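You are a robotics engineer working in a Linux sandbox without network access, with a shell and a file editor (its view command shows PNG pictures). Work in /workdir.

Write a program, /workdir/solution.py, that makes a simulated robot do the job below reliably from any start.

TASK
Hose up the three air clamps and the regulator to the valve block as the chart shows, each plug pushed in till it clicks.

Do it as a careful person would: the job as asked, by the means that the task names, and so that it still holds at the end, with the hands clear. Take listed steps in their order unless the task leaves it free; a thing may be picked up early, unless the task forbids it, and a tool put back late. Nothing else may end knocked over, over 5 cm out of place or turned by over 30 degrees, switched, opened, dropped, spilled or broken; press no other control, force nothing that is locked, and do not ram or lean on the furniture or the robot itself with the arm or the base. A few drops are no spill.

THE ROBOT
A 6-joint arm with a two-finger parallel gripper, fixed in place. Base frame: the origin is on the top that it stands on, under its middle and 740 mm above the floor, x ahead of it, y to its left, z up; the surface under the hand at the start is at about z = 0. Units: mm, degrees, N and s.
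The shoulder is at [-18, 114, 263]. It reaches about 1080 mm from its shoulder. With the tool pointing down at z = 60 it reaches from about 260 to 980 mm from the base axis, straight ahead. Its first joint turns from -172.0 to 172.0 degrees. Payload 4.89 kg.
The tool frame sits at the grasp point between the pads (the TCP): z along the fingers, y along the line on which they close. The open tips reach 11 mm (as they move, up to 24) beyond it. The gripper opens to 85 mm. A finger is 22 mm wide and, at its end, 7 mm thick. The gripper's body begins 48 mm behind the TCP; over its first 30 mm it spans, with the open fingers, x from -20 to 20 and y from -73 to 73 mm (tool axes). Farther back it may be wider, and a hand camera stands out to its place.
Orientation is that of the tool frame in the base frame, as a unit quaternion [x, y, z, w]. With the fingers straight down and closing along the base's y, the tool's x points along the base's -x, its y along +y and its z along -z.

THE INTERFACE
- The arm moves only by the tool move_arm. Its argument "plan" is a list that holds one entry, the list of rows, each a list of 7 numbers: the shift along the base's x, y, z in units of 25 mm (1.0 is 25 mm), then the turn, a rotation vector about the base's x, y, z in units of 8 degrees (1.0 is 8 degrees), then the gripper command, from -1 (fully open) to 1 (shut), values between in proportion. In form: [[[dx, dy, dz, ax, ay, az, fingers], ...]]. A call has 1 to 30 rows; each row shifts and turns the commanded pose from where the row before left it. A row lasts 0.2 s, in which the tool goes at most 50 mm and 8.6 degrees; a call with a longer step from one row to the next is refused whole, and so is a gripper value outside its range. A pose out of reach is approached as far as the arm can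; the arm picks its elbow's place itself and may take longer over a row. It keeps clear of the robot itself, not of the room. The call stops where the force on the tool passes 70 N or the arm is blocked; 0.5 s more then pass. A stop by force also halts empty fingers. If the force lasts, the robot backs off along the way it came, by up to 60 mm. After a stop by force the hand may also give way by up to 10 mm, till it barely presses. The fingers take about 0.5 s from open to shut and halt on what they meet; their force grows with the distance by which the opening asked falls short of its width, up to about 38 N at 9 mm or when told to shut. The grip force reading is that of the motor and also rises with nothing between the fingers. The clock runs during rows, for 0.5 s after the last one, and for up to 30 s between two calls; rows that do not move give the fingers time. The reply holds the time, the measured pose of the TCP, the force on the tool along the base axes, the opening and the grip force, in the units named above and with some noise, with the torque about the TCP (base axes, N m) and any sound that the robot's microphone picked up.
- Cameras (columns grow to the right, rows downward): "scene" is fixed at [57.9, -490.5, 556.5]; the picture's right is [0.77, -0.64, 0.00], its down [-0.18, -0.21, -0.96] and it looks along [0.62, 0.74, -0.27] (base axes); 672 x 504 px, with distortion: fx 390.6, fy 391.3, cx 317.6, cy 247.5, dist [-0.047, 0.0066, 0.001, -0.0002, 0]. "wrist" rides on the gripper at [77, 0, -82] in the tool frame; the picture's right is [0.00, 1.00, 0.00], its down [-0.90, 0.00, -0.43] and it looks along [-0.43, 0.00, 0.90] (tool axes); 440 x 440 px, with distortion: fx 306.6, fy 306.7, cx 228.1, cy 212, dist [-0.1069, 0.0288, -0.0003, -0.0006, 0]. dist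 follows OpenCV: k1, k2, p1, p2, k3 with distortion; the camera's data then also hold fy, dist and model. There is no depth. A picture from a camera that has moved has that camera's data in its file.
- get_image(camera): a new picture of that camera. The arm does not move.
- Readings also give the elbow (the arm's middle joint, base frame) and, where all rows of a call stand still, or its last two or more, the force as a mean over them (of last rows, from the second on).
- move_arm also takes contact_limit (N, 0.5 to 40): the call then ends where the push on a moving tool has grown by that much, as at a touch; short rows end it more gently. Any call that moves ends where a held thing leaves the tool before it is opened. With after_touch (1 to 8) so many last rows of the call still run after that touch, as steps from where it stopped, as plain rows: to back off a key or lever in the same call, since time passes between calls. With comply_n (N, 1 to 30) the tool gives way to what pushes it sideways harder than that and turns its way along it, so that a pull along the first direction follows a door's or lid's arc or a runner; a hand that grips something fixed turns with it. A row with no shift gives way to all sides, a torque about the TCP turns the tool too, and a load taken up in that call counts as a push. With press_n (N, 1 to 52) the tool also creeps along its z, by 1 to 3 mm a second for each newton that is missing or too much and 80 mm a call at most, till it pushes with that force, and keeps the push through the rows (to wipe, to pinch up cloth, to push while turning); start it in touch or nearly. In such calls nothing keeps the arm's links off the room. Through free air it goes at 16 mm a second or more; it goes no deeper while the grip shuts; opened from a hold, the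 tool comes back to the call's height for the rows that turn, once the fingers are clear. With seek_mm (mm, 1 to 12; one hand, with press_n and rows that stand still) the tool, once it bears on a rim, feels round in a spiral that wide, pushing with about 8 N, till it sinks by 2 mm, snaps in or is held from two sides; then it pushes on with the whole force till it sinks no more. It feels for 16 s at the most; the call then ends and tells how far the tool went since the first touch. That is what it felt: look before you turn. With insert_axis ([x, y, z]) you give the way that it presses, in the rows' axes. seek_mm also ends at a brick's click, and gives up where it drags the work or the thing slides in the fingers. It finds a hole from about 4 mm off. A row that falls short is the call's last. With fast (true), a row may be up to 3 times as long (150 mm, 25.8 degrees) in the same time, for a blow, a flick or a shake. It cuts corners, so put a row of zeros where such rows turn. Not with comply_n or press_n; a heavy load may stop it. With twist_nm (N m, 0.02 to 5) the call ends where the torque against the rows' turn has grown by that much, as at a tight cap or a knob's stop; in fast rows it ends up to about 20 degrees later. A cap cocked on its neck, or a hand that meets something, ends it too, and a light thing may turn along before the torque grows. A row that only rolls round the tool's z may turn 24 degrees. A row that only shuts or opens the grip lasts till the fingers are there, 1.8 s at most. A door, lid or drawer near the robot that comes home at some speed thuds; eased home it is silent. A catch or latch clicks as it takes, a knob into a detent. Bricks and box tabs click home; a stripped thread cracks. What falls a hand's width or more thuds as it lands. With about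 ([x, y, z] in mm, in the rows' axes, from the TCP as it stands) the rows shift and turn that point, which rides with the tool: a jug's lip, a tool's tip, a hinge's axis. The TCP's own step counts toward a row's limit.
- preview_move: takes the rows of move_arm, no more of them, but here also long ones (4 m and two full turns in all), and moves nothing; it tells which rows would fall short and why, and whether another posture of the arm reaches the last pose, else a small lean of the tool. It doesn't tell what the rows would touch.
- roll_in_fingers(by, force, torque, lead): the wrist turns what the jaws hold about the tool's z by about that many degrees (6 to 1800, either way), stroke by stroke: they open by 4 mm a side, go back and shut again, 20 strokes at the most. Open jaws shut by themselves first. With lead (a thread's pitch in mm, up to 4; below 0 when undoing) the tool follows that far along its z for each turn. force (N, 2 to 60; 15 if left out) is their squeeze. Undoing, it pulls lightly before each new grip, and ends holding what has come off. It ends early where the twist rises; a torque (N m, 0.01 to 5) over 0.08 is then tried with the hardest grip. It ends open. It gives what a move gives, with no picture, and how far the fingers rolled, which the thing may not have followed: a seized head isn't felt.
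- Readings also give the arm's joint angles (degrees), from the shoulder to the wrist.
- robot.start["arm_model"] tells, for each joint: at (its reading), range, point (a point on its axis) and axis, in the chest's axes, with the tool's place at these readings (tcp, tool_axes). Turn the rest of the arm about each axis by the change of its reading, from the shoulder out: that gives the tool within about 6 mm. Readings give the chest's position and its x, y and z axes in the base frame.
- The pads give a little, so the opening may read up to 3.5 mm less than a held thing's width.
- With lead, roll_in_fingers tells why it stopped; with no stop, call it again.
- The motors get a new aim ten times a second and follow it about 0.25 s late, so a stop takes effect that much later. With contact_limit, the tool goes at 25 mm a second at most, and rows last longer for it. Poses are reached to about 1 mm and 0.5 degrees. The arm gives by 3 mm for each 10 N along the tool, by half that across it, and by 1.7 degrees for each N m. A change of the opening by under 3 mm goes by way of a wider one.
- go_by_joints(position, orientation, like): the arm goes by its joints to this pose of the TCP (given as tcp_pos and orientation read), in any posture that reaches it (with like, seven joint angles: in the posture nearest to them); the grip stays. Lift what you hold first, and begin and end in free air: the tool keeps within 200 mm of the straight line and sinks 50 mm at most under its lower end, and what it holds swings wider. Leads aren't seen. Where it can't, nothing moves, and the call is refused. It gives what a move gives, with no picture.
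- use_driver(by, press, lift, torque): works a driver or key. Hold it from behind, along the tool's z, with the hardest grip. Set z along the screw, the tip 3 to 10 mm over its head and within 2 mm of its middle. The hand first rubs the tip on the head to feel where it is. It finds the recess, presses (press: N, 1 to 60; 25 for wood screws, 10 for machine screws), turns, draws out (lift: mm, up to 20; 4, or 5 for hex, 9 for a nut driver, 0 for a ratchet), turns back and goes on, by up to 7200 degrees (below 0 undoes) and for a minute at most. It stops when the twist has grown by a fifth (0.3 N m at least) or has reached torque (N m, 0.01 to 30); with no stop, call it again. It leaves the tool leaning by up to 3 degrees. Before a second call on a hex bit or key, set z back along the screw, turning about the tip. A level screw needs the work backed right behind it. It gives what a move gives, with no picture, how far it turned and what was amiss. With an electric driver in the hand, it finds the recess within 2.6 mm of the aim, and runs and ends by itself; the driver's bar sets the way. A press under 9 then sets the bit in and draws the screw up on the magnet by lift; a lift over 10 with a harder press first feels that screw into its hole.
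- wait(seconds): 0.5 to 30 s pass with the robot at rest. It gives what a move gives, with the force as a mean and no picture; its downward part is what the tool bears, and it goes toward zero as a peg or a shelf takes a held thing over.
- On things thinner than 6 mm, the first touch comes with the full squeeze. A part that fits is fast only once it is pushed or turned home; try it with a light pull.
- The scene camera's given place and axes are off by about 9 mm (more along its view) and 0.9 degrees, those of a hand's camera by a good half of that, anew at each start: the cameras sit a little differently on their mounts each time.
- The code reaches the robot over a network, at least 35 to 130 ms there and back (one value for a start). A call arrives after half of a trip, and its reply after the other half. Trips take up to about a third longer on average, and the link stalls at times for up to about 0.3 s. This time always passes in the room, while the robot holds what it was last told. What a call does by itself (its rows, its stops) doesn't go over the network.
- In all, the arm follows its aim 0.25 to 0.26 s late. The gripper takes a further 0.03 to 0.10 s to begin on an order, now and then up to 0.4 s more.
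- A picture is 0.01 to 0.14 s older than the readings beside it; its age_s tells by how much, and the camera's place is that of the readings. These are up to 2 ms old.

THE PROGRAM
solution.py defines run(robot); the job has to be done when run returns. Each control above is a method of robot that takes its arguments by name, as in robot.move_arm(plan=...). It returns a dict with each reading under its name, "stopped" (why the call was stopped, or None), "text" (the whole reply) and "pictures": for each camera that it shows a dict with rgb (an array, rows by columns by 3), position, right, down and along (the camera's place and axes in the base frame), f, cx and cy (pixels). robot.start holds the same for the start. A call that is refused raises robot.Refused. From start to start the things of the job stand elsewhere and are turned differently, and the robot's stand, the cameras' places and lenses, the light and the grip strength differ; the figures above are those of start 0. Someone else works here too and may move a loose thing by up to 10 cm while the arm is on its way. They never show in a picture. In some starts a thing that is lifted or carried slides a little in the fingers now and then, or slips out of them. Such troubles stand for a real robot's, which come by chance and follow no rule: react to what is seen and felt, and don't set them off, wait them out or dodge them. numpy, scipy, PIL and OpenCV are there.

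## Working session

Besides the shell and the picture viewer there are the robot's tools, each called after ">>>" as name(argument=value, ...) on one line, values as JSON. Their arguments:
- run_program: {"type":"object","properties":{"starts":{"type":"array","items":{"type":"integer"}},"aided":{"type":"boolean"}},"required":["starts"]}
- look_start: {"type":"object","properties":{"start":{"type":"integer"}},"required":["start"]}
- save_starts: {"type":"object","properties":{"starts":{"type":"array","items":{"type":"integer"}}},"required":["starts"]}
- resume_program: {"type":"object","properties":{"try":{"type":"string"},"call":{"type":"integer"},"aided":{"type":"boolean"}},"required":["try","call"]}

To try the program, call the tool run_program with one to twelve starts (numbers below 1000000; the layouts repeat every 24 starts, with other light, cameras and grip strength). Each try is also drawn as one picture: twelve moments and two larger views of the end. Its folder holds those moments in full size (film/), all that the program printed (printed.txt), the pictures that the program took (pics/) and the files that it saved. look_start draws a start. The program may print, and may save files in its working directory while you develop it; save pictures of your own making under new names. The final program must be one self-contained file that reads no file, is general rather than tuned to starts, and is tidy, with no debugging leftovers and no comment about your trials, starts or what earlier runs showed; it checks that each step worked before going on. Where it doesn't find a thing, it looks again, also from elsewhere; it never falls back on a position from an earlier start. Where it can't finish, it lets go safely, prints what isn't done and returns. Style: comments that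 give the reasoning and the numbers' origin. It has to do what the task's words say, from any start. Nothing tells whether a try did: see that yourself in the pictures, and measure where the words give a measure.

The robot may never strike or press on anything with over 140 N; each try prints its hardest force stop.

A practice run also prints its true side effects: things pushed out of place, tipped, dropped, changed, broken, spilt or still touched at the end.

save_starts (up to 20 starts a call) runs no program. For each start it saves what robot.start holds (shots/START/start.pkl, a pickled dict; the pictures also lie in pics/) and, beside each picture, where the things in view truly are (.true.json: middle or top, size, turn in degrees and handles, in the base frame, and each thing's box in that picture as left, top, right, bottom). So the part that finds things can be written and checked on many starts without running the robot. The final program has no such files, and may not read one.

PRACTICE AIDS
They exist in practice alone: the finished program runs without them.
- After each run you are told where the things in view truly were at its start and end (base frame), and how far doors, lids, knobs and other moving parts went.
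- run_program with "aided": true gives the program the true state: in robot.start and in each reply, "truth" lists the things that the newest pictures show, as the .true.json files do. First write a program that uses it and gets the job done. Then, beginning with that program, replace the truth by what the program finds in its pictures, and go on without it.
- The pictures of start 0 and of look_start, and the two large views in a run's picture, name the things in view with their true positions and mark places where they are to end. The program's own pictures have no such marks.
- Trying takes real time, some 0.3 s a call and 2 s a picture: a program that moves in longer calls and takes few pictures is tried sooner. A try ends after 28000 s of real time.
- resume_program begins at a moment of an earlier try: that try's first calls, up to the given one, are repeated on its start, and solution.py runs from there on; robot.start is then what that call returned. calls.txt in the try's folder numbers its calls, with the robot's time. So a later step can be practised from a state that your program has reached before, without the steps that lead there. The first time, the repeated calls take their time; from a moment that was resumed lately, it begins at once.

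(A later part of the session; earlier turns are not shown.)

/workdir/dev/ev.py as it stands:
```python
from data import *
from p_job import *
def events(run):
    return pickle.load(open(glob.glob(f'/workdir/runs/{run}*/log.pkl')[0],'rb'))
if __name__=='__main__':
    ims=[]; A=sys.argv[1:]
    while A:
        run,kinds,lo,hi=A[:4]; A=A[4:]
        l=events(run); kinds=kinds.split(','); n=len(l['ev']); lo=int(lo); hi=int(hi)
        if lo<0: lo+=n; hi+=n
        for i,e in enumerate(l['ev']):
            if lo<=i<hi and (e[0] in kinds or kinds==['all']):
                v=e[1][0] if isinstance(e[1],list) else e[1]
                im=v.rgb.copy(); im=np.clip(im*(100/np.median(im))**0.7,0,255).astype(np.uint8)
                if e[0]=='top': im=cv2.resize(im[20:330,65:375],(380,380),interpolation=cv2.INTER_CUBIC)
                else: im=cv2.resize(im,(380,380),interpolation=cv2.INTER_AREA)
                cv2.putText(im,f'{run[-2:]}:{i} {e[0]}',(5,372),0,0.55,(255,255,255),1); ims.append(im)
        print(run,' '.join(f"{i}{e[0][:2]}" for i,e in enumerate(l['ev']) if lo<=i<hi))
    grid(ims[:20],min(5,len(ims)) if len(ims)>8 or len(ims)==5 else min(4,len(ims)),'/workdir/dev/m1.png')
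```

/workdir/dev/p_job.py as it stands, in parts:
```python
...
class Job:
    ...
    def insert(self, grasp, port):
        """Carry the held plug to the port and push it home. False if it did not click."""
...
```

View /workdir/dev/m1.png

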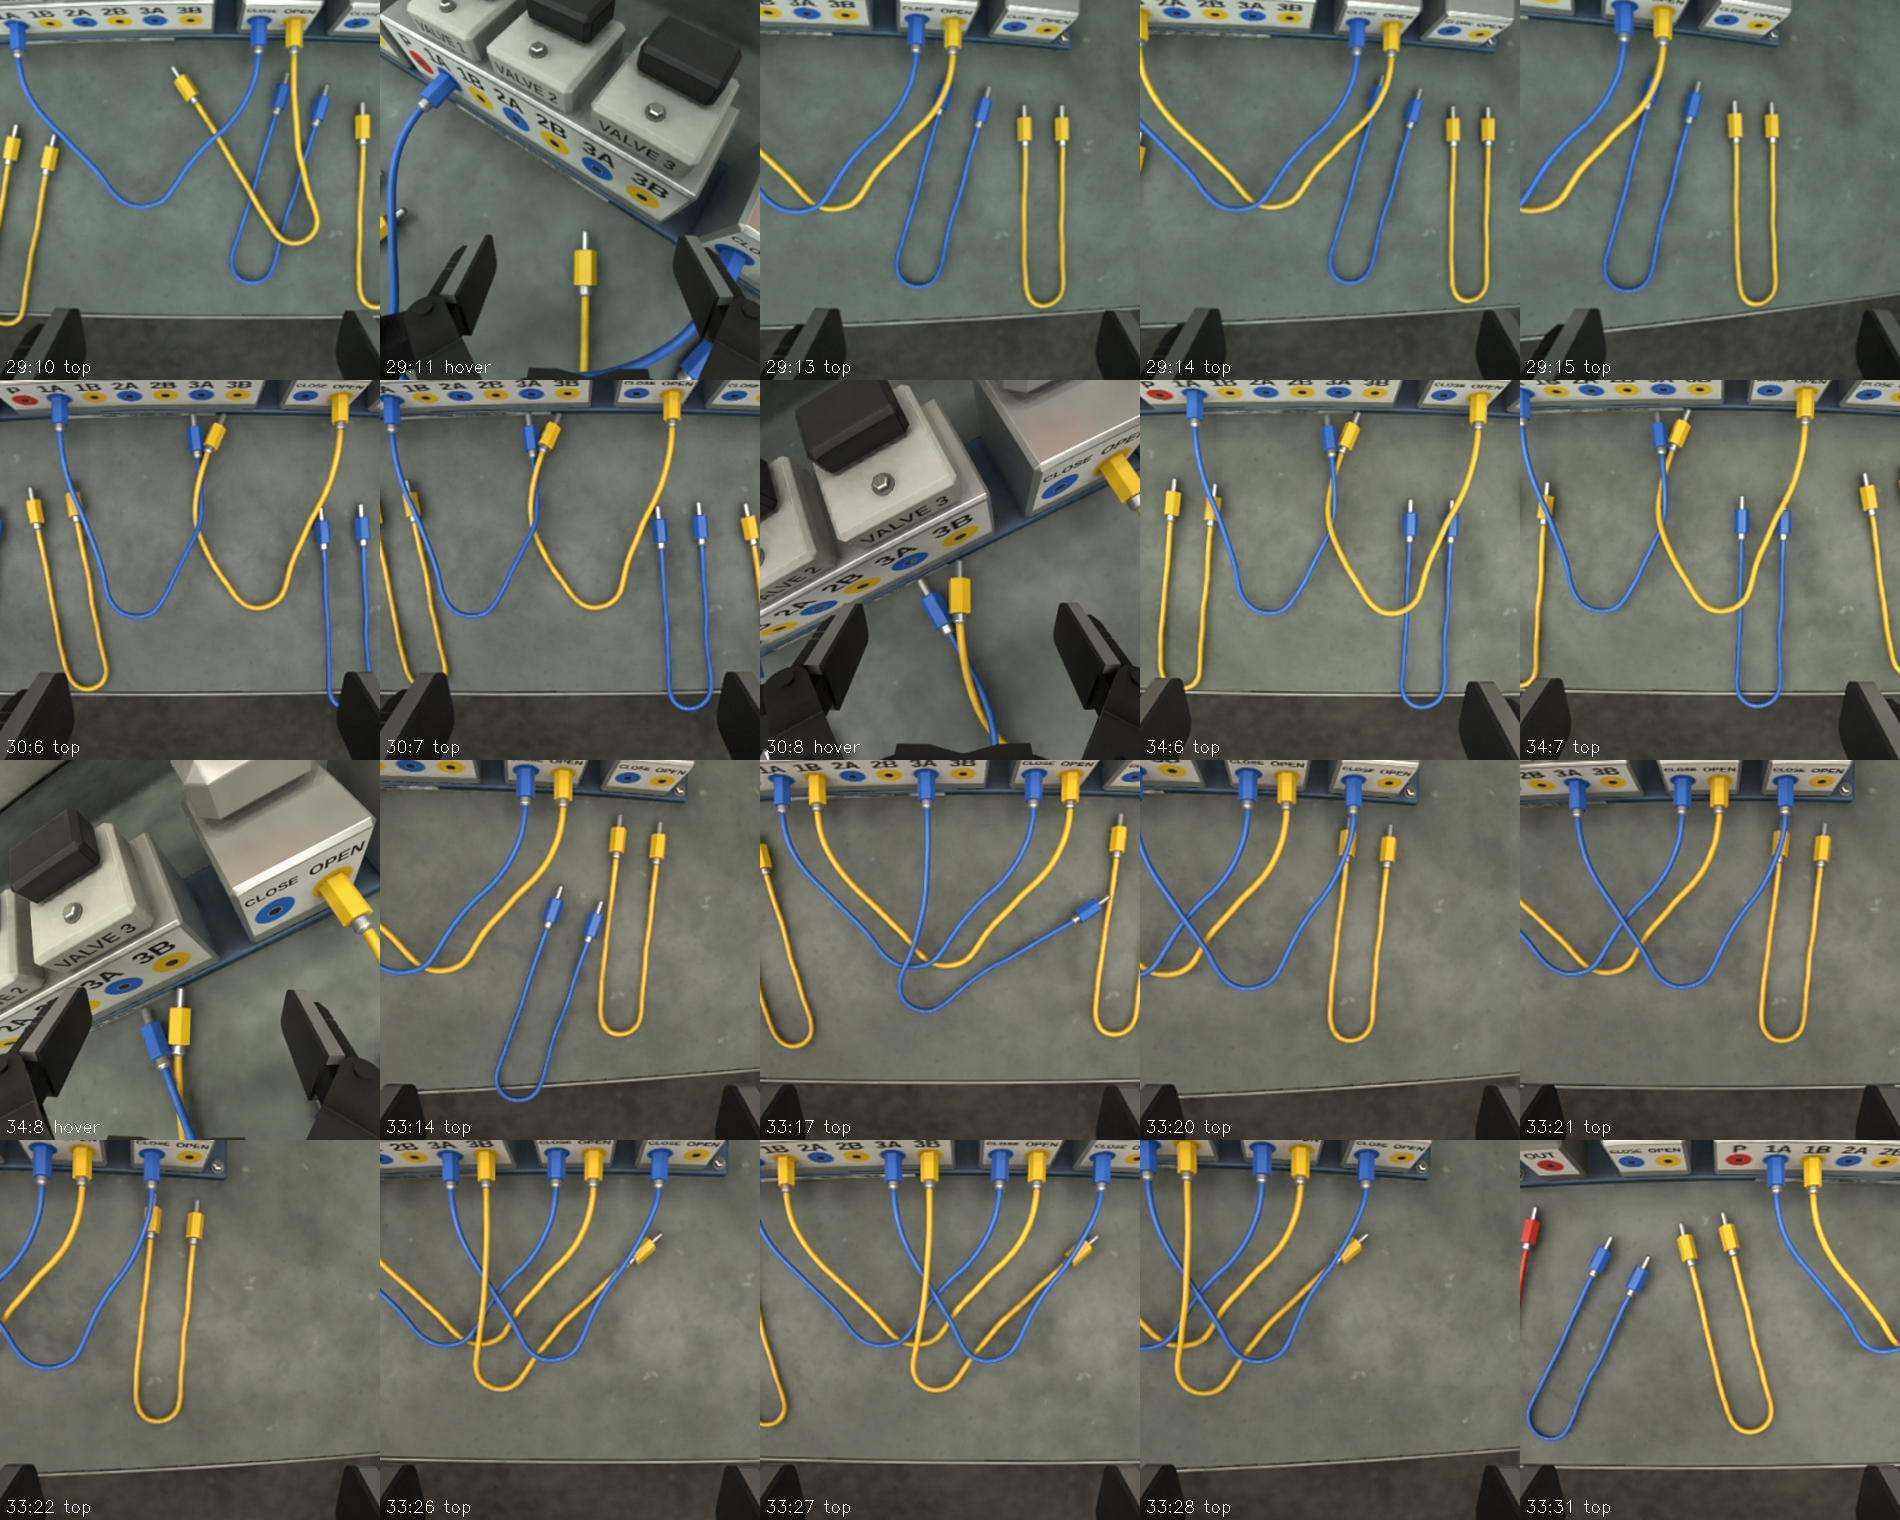

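```bash
cd /workdir/dev; grep -n -A9 -m1 "seek" ../runs/016_start33/calls.txt | cut -c1-260; python3 ev.py 016_start33 top,stuck 40 45; python3 - <<'E'
import pickle,sys
sys.path.insert(0,'/workdir/dev')
from ev import *
l=events('016_start33')
for e in l['ev'][41:44]: print(e[3])
E
```

```text
016_start33 40ha 41to 42to 43to 44to
{'red': [r(-232,-53,-14|0.96)], 'blue': [], 'yellow': []}
{'red': [r(-232,-53,-16|0.98), r(-277,-40,-16|0.97)], 'blue': [], 'yellow': []}
{'red': [r(-277,-40,-14|0.97), r(-232,-53,-15|0.97)], 'blue': [], 'yellow': []}
```

View /workdir/dev/m1.png

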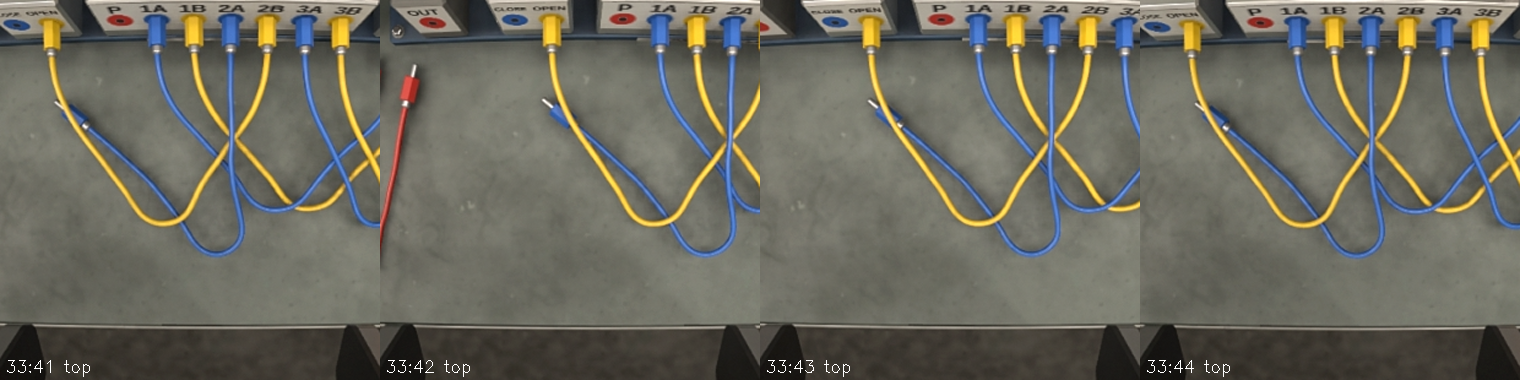

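```bash
cd /workdir/dev && wc -l p_*.py && cat p_base.py p_kin.py p_arm.py
```

```text
  110 p_arm.py
  144 p_base.py
  149 p_grasp.py
  397 p_job.py
   37 p_kin.py
  110 p_rail.py
  210 p_see.py
   64 p_setup.py
 1221 total
from functools import cached_property
from itertools import combinations, product

import numpy as np
import cv2
from scipy import ndimage
from scipy.optimize import least_squares
from scipy.spatial import cKDTree
from scipy.spatial.transform import Rotation

UP = np.array([0.0, 0.0, 1.0])
COLOURS = ("red", "blue", "yellow")


class GiveUp(Exception):
    """The job cannot be carried on."""


def heading(degrees):
    return np.array([np.cos(np.radians(degrees)), np.sin(np.radians(degrees)), 0.0])


def wrap(degrees):
    return (degrees + 180.0) % 360.0 - 180.0


def bearing(vector):
    return np.degrees(np.arctan2(vector[1], vector[0]))


def hand(yaw, lean):
    """Tool orientation whose fingers point `lean` degrees from straight down towards `yaw`.

    The fingers close level and across that heading; the camera is on the leading side.
    """
    ahead, s, c = heading(yaw), np.sin(np.radians(lean)), np.cos(np.radians(lean))
    x, z = ahead * c + UP * s, ahead * s - UP * c
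    return Rotation.from_matrix(np.c_[x, np.cross(z, x), z])


class View:
    """A picture with its lens and its place. `mount` corrects the camera's seat on the hand:
    a shift (mm) and a rotation vector (degrees) in the camera's own axes."""

    def __init__(self, picture, mount=(0, 0, 0, 0, 0, 0)):
        self.rgb = np.asarray(picture["rgb"])
        self.K = np.array([[picture["f"], 0, picture["cx"]],
                           [0, picture.get("fy", picture["f"]), picture["cy"]], [0, 0, 1.0]])
        self.dist = np.array(picture.get("dist", np.zeros(5)), float)
        self.told_at = np.array(picture["position"], float)
        self.told_axes = Rotation.from_matrix(np.c_[picture["right"], picture["down"], picture["along"]]).as_matrix()
        self.seat(mount)

    @cached_property
    def tints(self):
        return tints(self.rgb)

    def seat(self, mount):
        self.at = self.told_at + self.told_axes @ np.array(mount[:3], float)
        self.axes = self.told_axes @ Rotation.from_rotvec(np.array(mount[3:], float), degrees=True).as_matrix()

    def project(self, points):
        """Pixels of points; those behind or far beside the lens land outside the picture."""
        c = (np.asarray(points, float) - self.at) @ self.axes
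        depth = np.maximum(c[..., 2], 1e-3)
        x, y = np.clip(c[..., 0] / depth, -2, 2), np.clip(c[..., 1] / depth, -2, 2)
        k1, k2, p1, p2, k3 = self.dist
        r2 = x * x + y * y
        gain = 1 + r2 * (k1 + r2 * (k2 + r2 * k3))
        u = x * gain + 2 * p1 * x * y + p2 * (r2 + 2 * x * x)
        v = y * gain + p1 * (r2 + 2 * y * y) + 2 * p2 * x * y
        pixels = np.stack([u * self.K[0, 0] + self.K[0, 2], v * self.K[1, 1] + self.K[1, 2]], -1)
        return np.where(c[..., 2:] > 1, pixels, -1000.0)

    def straighten(self, pixels):
        """Pixels as points on the plane one unit ahead of an ideal lens."""
        return cv2.undistortPoints(np.asarray(pixels, float).reshape(-1, 1, 2), self.K, self.dist)[:, 0]

    def on_plane(self, pixels, origin, normal=UP):
        flat = self.straighten(pixels)
        rays = np.c_[flat, np.ones(len(flat))] @ self.axes.T
        reach = (np.asarray(origin) - self.at) @ normal / (rays @ normal)
        return self.at + rays * np.where(reach > 0, reach, 1e6)[:, None]

    def sees(self, points, margin=0):
        pixels = self.project(points)
        return np.all((pixels >= margin) & (pixels <= np.array(self.rgb.shape[1::-1]) - 1 - margin), -1)

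    def sample(self, image, points):
        """Values of an image of this view at a 2-D array of points; 0 outside it."""
        return cv2.remap(image, self.project(points).astype(np.float32), None, cv2.INTER_LINEAR)


def tints(rgb):
    """How strongly each pixel shows each hose colour: about 1 on a plug, 0 on anything grey.

    The colour cast is taken out first: most of any picture here is grey. The strength is the
    saturation, which hardly depends on the light (0.6 on all three plastics). Hue limits lie
    halfway to the nearest other paint, the orange clamp and the green frames.
    """
    pixels = rgb[::4, ::4].reshape(-1, 3).astype(np.float32) + 1
    pixels = pixels[(pixels.max(1) < 250) & (pixels.mean(1) >= np.percentile(pixels.mean(1), 30))]
    cast = np.median(pixels / pixels.mean(1, keepdims=True), 0)
    r, g, b = np.moveaxis(rgb.astype(np.float32) / cast, -1, 0)
    bright = np.maximum(np.maximum(r, g), b) + 12
    warm = (g - b) / np.maximum(r - b, 1)
    cool = (g - r) / np.maximum(b - r, 1)
    chromas = {"red": (r - np.maximum(g, b)) * (warm < 0.2) * (warm > -0.4),
               "yellow": (r - b) * (warm > 0.5) * (warm < 1.15),
               "blue": (b - r) * (cool > -0.05) * (cool < 0.65)}
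    result = {}
    for colour, chroma in chromas.items():
        chroma = np.maximum(chroma * (bright > 45), 0).astype(np.float32)
        # Blur widens what is saturated, so an edge is put where the chroma is down to about half.
        share = chroma / (cv2.dilate(chroma, np.ones((5, 5))) + 1)
        result[colour] = (np.clip(chroma / bright / 0.5, 0, 1) * np.clip((share - 0.25) / 0.35, 0, 1)).astype(np.float32)
    return result


def rough_hose_area(views):
    """Middle of the hoses on the bench and the direction in which they are spread, or None.

    Yellow is used since nothing else on the bench has it. Its lines on the chart are told apart
    by their white ground.
    """
    cells = []
    for view in views:
        bright = view.rgb.max(2)
        ground = cv2.medianBlur(view.rgb.min(2), 15)
        rows, cols = np.nonzero((view.tints["yellow"] > 0.55) & (ground < 0.72 * bright))
        if len(rows):
            points = view.on_plane(np.c_[cols, rows], 5 * UP)[:, :2]
            cells += list(np.round(points[np.linalg.norm(points, axis=1) < 1100] / 10))
    if len(cells) < 20:
        return None
    cells = np.unique(cells, axis=0) * 10
    # Keep the densest patch of the size that three hoses lying abreast can have.
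    tree = cKDTree(cells)
    middle = cells[np.argmax(tree.query_ball_point(cells, 250, return_length=True))]
    for _ in range(3):
        patch = cells[tree.query_ball_point(middle, 350)]
        middle = patch.mean(0)
    spread = np.linalg.svd(patch - middle, full_matrices=False)[2][0]
    return np.r_[middle, 0], bearing(spread if spread @ middle > 0 else -spread)
from p_base import *  #DEV


class Kinematics:
    """The arm's joints for a tool pose, to tell in advance how far it has to stretch."""

    def __init__(self, start):
        model = start["arm_model"]
        self.real = [i for i, axis in enumerate(model["axis"]) if np.any(axis)]
        self.rest, self.range, self.points, self.axes = (
            np.array(model[key], float)[self.real] for key in ("at", "range", "point", "axis"))
        chest = np.array(start["chest position"], float)
        self.points += chest
        self.tcp, self.tool = model["tcp"] + chest, np.array(model["tool_axes"], float).T

    def chain(self, joints):
        """Points on the joints' axes, the axes, and the tool's place and axes."""
        turn, shift, points, axes = np.eye(3), np.zeros(3), [], []
        for point, axis, angle in zip(self.points, self.axes, np.radians(joints - self.rest)):
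            points.append(turn @ point + shift)
            axes.append(turn @ axis)
            step = cv2.Rodrigues(axes[-1] * angle)[0]
            turn, shift = step @ turn, step @ (shift - points[-1]) + points[-1]
        return np.array(points), np.array(axes), turn @ self.tcp + shift, turn @ self.tool

    def solve(self, pose, joints):
        """Joints for the pose in the posture of the given ones, or None (damped Newton steps)."""
        wanted = pose[1].as_matrix()
        for _ in range(60):
            points, axes, tcp, tool = self.chain(joints)
            miss = np.r_[(pose[0] - tcp) / 300, cv2.Rodrigues(wanted @ tool.T)[0].ravel()]
            if np.linalg.norm(miss) < 1e-3:
                return joints
            jacobian = np.c_[np.cross(axes, tcp - points) / 300, axes].T
            step = np.degrees(jacobian.T @ np.linalg.solve(jacobian @ jacobian.T + 2e-3 * np.eye(6), miss))
            joints = np.clip(joints + step / max(1, abs(step).max() / 20), *self.range.T)
        return None
from p_kin import *  #DEV

# The camera's seat in the tool frame and its lean towards the fingers, from the robot's data sheet.
CAMERA_AT = np.array([77.0, 0.0, -82.0])
CAMERA_LEAN = 25.5


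def camera_pose(eye, yaw, lean=CAMERA_LEAN):
    """Tool pose that puts the hand camera at `eye`; with the default lean it looks straight down."""
    turn = hand(yaw, lean)
    return np.asarray(eye) - turn.apply(CAMERA_AT), turn


def turned(pose, pivot, rotation_vector):
    """The pose swung about a point (degrees)."""
    turn = Rotation.from_rotvec(rotation_vector, degrees=True)
    return pivot + turn.apply(pose[0] - pivot), turn * pose[1]


class Arm:
    """Moves in absolute poses. Rows are relative to the commanded pose, so that is kept here."""

    def __init__(self, robot):
        self.robot = robot
        self.reply = robot.start
        self.kinematics = Kinematics(robot.start)
        self.aim = self.pose()
        self.grip = 1 - 2 * min(self.reply["opening"], 85) / 85
        self.mount = np.zeros(6)
        self.sounds = []

    def pose(self):
        return np.array(self.reply["tcp_pos"], float), Rotation.from_quat(self.reply["orientation"])

    def force(self):
        return np.array(self.reply.get("mean force", self.reply["ft_force"]), float)

    def reaches(self, *poses, bent=30):
        """Whether the poses leave the elbow bent by so many degrees and the arm clear of itself.
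        A flatter upper arm would come down on the clamps, which end 50 mm below the shoulder."""
        joints = np.array(self.reply["joint angles"], float)[self.kinematics.real]
        for pose in poses:
            joints = self.kinematics.solve(pose, joints)
            if joints is None or joints[1] > 82 or not bent < joints[2] < 150 or joints[4] < 15 or abs(joints[5]) > 165:
                return False
        return True

    def send(self, rows, **options):
        """Run rows of (shift in mm, turn in degrees). Returns False if they did not all run."""
        for first in range(0, len(rows), 30):
            part = rows[first:first + 30]
            plan = [[*map(float, np.r_[np.divide(d, 25), np.divide(w, 8)]), float(self.grip)] for d, w in part]
            self.reply = self.robot.move_arm(plan=[plan], **options)
            if self.reply.get("heard"):
                self.sounds.append(str(self.reply["heard"]))
            for d, w in part:
                self.aim = self.aim[0] + d, Rotation.from_rotvec(w, degrees=True) * self.aim[1]
            place, turn = self.pose()
            astray = np.linalg.norm(place - self.aim[0]) > 8 or (turn * self.aim[1].inv()).magnitude() > 0.06
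            if self.reply["stopped"] or astray or "press_n" in options:
                if "contact_limit" not in options and "press_n" not in options:  #DEV
                    print("STOP", self.reply["stopped"], astray, place, self.aim[0].round(), self.reply["joint angles"])  #DEV
                self.aim = place, turn
                return False
        return True

    def rows_to(self, poses, step):
        rows, (p0, r0) = [], self.aim
        for p, r in poses:
            d, w = np.asarray(p) - p0, (r * r0.inv()).as_rotvec(degrees=True)
            count = int(np.ceil(max(np.linalg.norm(d) / step, np.linalg.norm(w) / min(8, step / 3), 1)))
            rows += [(d / count, w / count)] * count
            p0, r0 = np.asarray(p), r
        return rows

    def go(self, *poses, step=45, opening=None, rest=0, **options):
        """Straight lines through the poses, `step` mm a row; `rest` still rows let the arm settle."""
        if opening is not None:
            self.grip = 1 - 2 * opening / 85
        return self.send(self.rows_to(poses, step) + [(np.zeros(3), np.zeros(3))] * rest, **options)

    def shift(self, by, **options):
        return self.go((self.aim[0] + by, self.aim[1]), **options)

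    def relax(self, way):
        """After a push the aim lies deeper than the tool. Ease off, then take the aim from the tool."""
        for _ in range(4):
            push = -self.force() @ way
            if push < 2:
                break
            self.shift(-0.2 * push * way, rest=2)
        self.aim = self.pose()

    def fingers(self, opening, rows=3):
        self.go(opening=opening, rest=rows)

    def swing(self, pose):
        """Up, round the first joint and down. A straight line could fold the elbow out backwards."""
        (p0, r0), (p1, r1) = self.aim, pose
        hub = self.kinematics.points[0] * [1, 1, 0] + max(p0[2] + 30, p1[2]) * UP
        radii = [np.linalg.norm((p - hub)[:2]) for p in (p0, p1)]
        start, sweep = bearing(p0 - hub), bearing(p1 - hub) - bearing(p0 - hub)
        turn = (r1 * r0.inv()).as_rotvec()
        arc = [(hub + np.interp(t, [0, 1], radii) * heading(start + t * sweep), Rotation.from_rotvec(t * turn) * r0)
               for t in np.linspace(0, 1, 7)]
        return self.go(*arc, pose, opening=85, rest=1)

    def look(self, camera="wrist"):
        picture = self.robot.get_image(camera=camera)["pictures"][camera]
        return View(picture, self.mount) if camera == "wrist" else View(picture)
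```

```bash
cd /workdir/dev && cat p_rail.py p_setup.py
```

```text
from p_arm import *  #DEV

# The ports from left to right, with their ring colour and their place along the rail (mm from P),
# as triangulated with the hand camera. All lie in one upright face.
PORTS = [("REGULATOR OUT", "red", -187), ("GREEN CLOSE", "blue", -105), ("GREEN OPEN", "yellow", -69),
         ("P", "red", 0), ("1A", "blue", 36), ("1B", "yellow", 72), ("2A", "blue", 108),
         ("2B", "yellow", 144), ("3A", "blue", 180), ("3B", "yellow", 216),
         ("ORANGE CLOSE", "blue", 285), ("ORANGE OPEN", "yellow", 321),
         ("WHITE CLOSE", "blue", 385), ("WHITE OPEN", "yellow", 421)]
PORT_NAME, PORT_COLOUR, PORT_U = (np.array(column) for column in zip(*PORTS))
PORT_HEIGHT = 50.0
RING_RADIUS = 12.0


class Rail:
    """Frame of the rail: u along the ports, n into them, z up; origin on the bench under port P."""

    def __init__(self, x, y, z, yaw):
        self.values = np.array([x, y, z, yaw], float)
        self.origin, self.yaw = self.values[:3], yaw
        self.u, self.n = heading(yaw - 90), heading(yaw)

    def at(self, u, n, z):
        u, n, z = (np.asarray(v, float)[..., None] for v in (u, n, z))
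        return self.origin + u * self.u + n * self.n + z * UP

    def local(self, points):
        return (np.asarray(points) - self.origin) @ np.c_[self.u, self.n, UP]

    def port(self, index):
        return self.at(PORT_U[index], 0, PORT_HEIGHT)


def match_rail(view):
    """The rail's rough frame from one high view, by laying the port pattern over colour spots."""
    spots = {}
    for colour, tint in view.tints.items():
        solid = (tint > 0.5) & (view.rgb.max(2) > 70)
        _, _, stats, middles = cv2.connectedComponentsWithStats(solid.astype(np.uint8))
        small = (stats[:, cv2.CC_STAT_AREA] > 12) & (stats[:, 2:4].max(1) < 32)
        spots[colour] = view.on_plane(middles[small], PORT_HEIGHT * UP) if small.any() else np.zeros((0, 3))

    def matches(rail, within):
        found = []
        for index, colour in enumerate(PORT_COLOUR):
            gaps = np.linalg.norm(spots[colour] - rail.port(index), axis=1)
            if len(gaps) and gaps.min() < within:
                found.append((index, spots[colour][gaps.argmin()]))
        return found

    best, best_count = None, 6
    for blue in spots["blue"]:
        for yellow in spots["yellow"]:
            if abs(np.linalg.norm(yellow - blue) - 36) > 5:
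                continue
            yaw = bearing(yellow - blue) + 90
            for u in PORT_U[PORT_COLOUR == "blue"]:
                rail = Rail(*(blue - u * heading(yaw - 90))[:2], 0, yaw)
                for within in (12, 10, 7):
                    found = matches(rail, within)
                    if len(found) < 3:
                        break
                    us, points = PORT_U[[i for i, _ in found]], np.array([p for _, p in found])
                    way = bearing((us - us.mean()) @ points)
                    rail = Rail(*(points.mean(0) - us.mean() * heading(way))[:2], 0, way + 90)
                if len(found) > best_count:
                    best, best_count = rail, len(found)
    return best


def find_rings(view, rail, slack):
    """Pixels of the middles of the whole port rings in view, by port index."""
    us, zs = np.arange(-220, 460, 0.5), np.arange(10, 90, 0.5)
    face = rail.at(us[None, :], 0, zs[:, None])
    outside = ~view.sees(face, 2)
    found = {}
    for colour, tint in view.tints.items():
        labels, _ = ndimage.label(ndimage.binary_fill_holes(view.sample(tint, face) > 0.5))
        for label, box in enumerate(ndimage.find_objects(labels), 1):
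            rows, cols = np.nonzero(labels[box] == label)
            if len(rows) < 500 or ndimage.binary_dilation(labels == label)[outside].any():
                continue
            u, z = us[cols + box[1].start], zs[rows + box[0].start]
            # An even disc spreads by half its radius in every direction.
            radii = 2 * np.sqrt(np.linalg.eigvalsh(np.cov(u, z)))
            index = np.argmin(abs(PORT_U - u.mean()) + 1000 * (PORT_COLOUR != colour))
            if np.all(abs(radii / RING_RADIUS - 1) < slack) and abs(PORT_U[index] - u.mean()) < 18:
                found[index] = view.project(rail.at(u.mean(), 0, z.mean()))
    return found


def fit_rail_and_mount(views, rail):
    """The rail's frame and the camera's true seat together, from the rings seen in several views."""
    mount = np.zeros(6)
    for slack in (0.3, 0.1):
        rings = [find_rings(view, rail, slack) for view in views]
        if sum(len(found) > 1 for found in rings) < 4:
            return None

        def misses(x):
            errors = [x[4:] / [8, 8, 8, 1, 1, 1] * 0.3]  # the seat is told to about 5 mm and half a degree
            for view, found in zip(views, rings):
                view.seat(x[4:])
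                if found:
                    errors.append((view.project(Rail(*x[:4]).port(list(found))) - list(found.values())).ravel())
            return np.concatenate(errors)

        fit = least_squares(misses, np.r_[rail.values, mount], loss="soft_l1", f_scale=0.5)
        rail, mount, error = Rail(*fit.x[:4]), fit.x[4:], np.median(abs(misses(fit.x)))
    return (rail, mount, error) if error < 0.8 else None
from p_rail import *  #DEV


def locate_rail(arm):
    """The rail's rough frame, from above the hoses; failing that, from all round the robot."""
    views = [View(picture) for picture in arm.robot.start["pictures"].values()]
    for sweep in (None, None, 45, 0, -45, 70):
        area = rough_hose_area(views)
        if sweep is None and area:
            # The hoses' middle comes out too far along the bench, since far pixels cover more of it.
            middle, along = area
            pose = camera_pose(middle - 130 * heading(along) + 480 * UP, along + 90)
        else:
            pose = camera_pose(560 * heading(sweep or 0) + 480 * UP, (sweep or 0) + 130)
        for _ in range(8):
            if arm.reaches(pose):
                arm.swing(pose)
                views.append(arm.look())
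                rail = match_rail(views[-1])
                if rail:
                    return rail
                break
            pose = pose[0] * [0.95, 0.95, 1], pose[1]
    raise GiveUp("the ports were not found")


def within_reach(arm, rail, pose, pivot):
    """The pose, leant sideways about the pivot just as far as the arm needs to get there, or None."""
    for roll in (0, -10, -20, -30, -40, 10, 20, 30):
        leant = turned(pose, pivot, roll * rail.n)
        if arm.reaches(leant):
            return leant
    return None


def calibrate(arm, rail):
    """Fit the rail and the camera's seat from near views at different headings and leans."""
    views = []
    for back in (0, 25):
        for u, n, z, yaw, lean in [(-130, -110, 85, 0, 50), (-20, -120, 85, -35, 55), (90, -170, 150, 0, 30),
                                   (130, -120, 85, 35, 50), (250, -120, 110, -30, 40), (340, -110, 90, -20, 50)]:
            place = rail.at(u, n - back, z + back)
            pose = within_reach(arm, rail, (place, hand(rail.yaw + yaw, lean)), place)
            if pose and arm.go(pose, rest=1):
                views.append(arm.look())
        fit = fit_rail_and_mount(views, rail)
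        if fit:
            rail, arm.mount, error = fit
            arm.cal = views; print('cal', rail.values.round(2), arm.mount.round(2), round(error, 2))  #DEV
            return rail
    raise GiveUp("the ports could not be measured")


def look_down(arm, rail, u, n=-175, height=440):
    """A view of the ports and the bench's whole depth around `u`. Looking 8 degrees backwards
    puts nearly all of it above the open fingers in the picture."""
    for nearer in (0, 30, 60, 90, 120):
        middle = u + np.sign(100 - u) * nearer
        pose = camera_pose(rail.at(middle, n, height), rail.yaw, CAMERA_LEAN - 8)
        pose = within_reach(arm, rail, pose, rail.at(middle, n, 0))
        if pose:
            arm.go(pose, opening=85, rest=2)
            break
    return arm.look()
```

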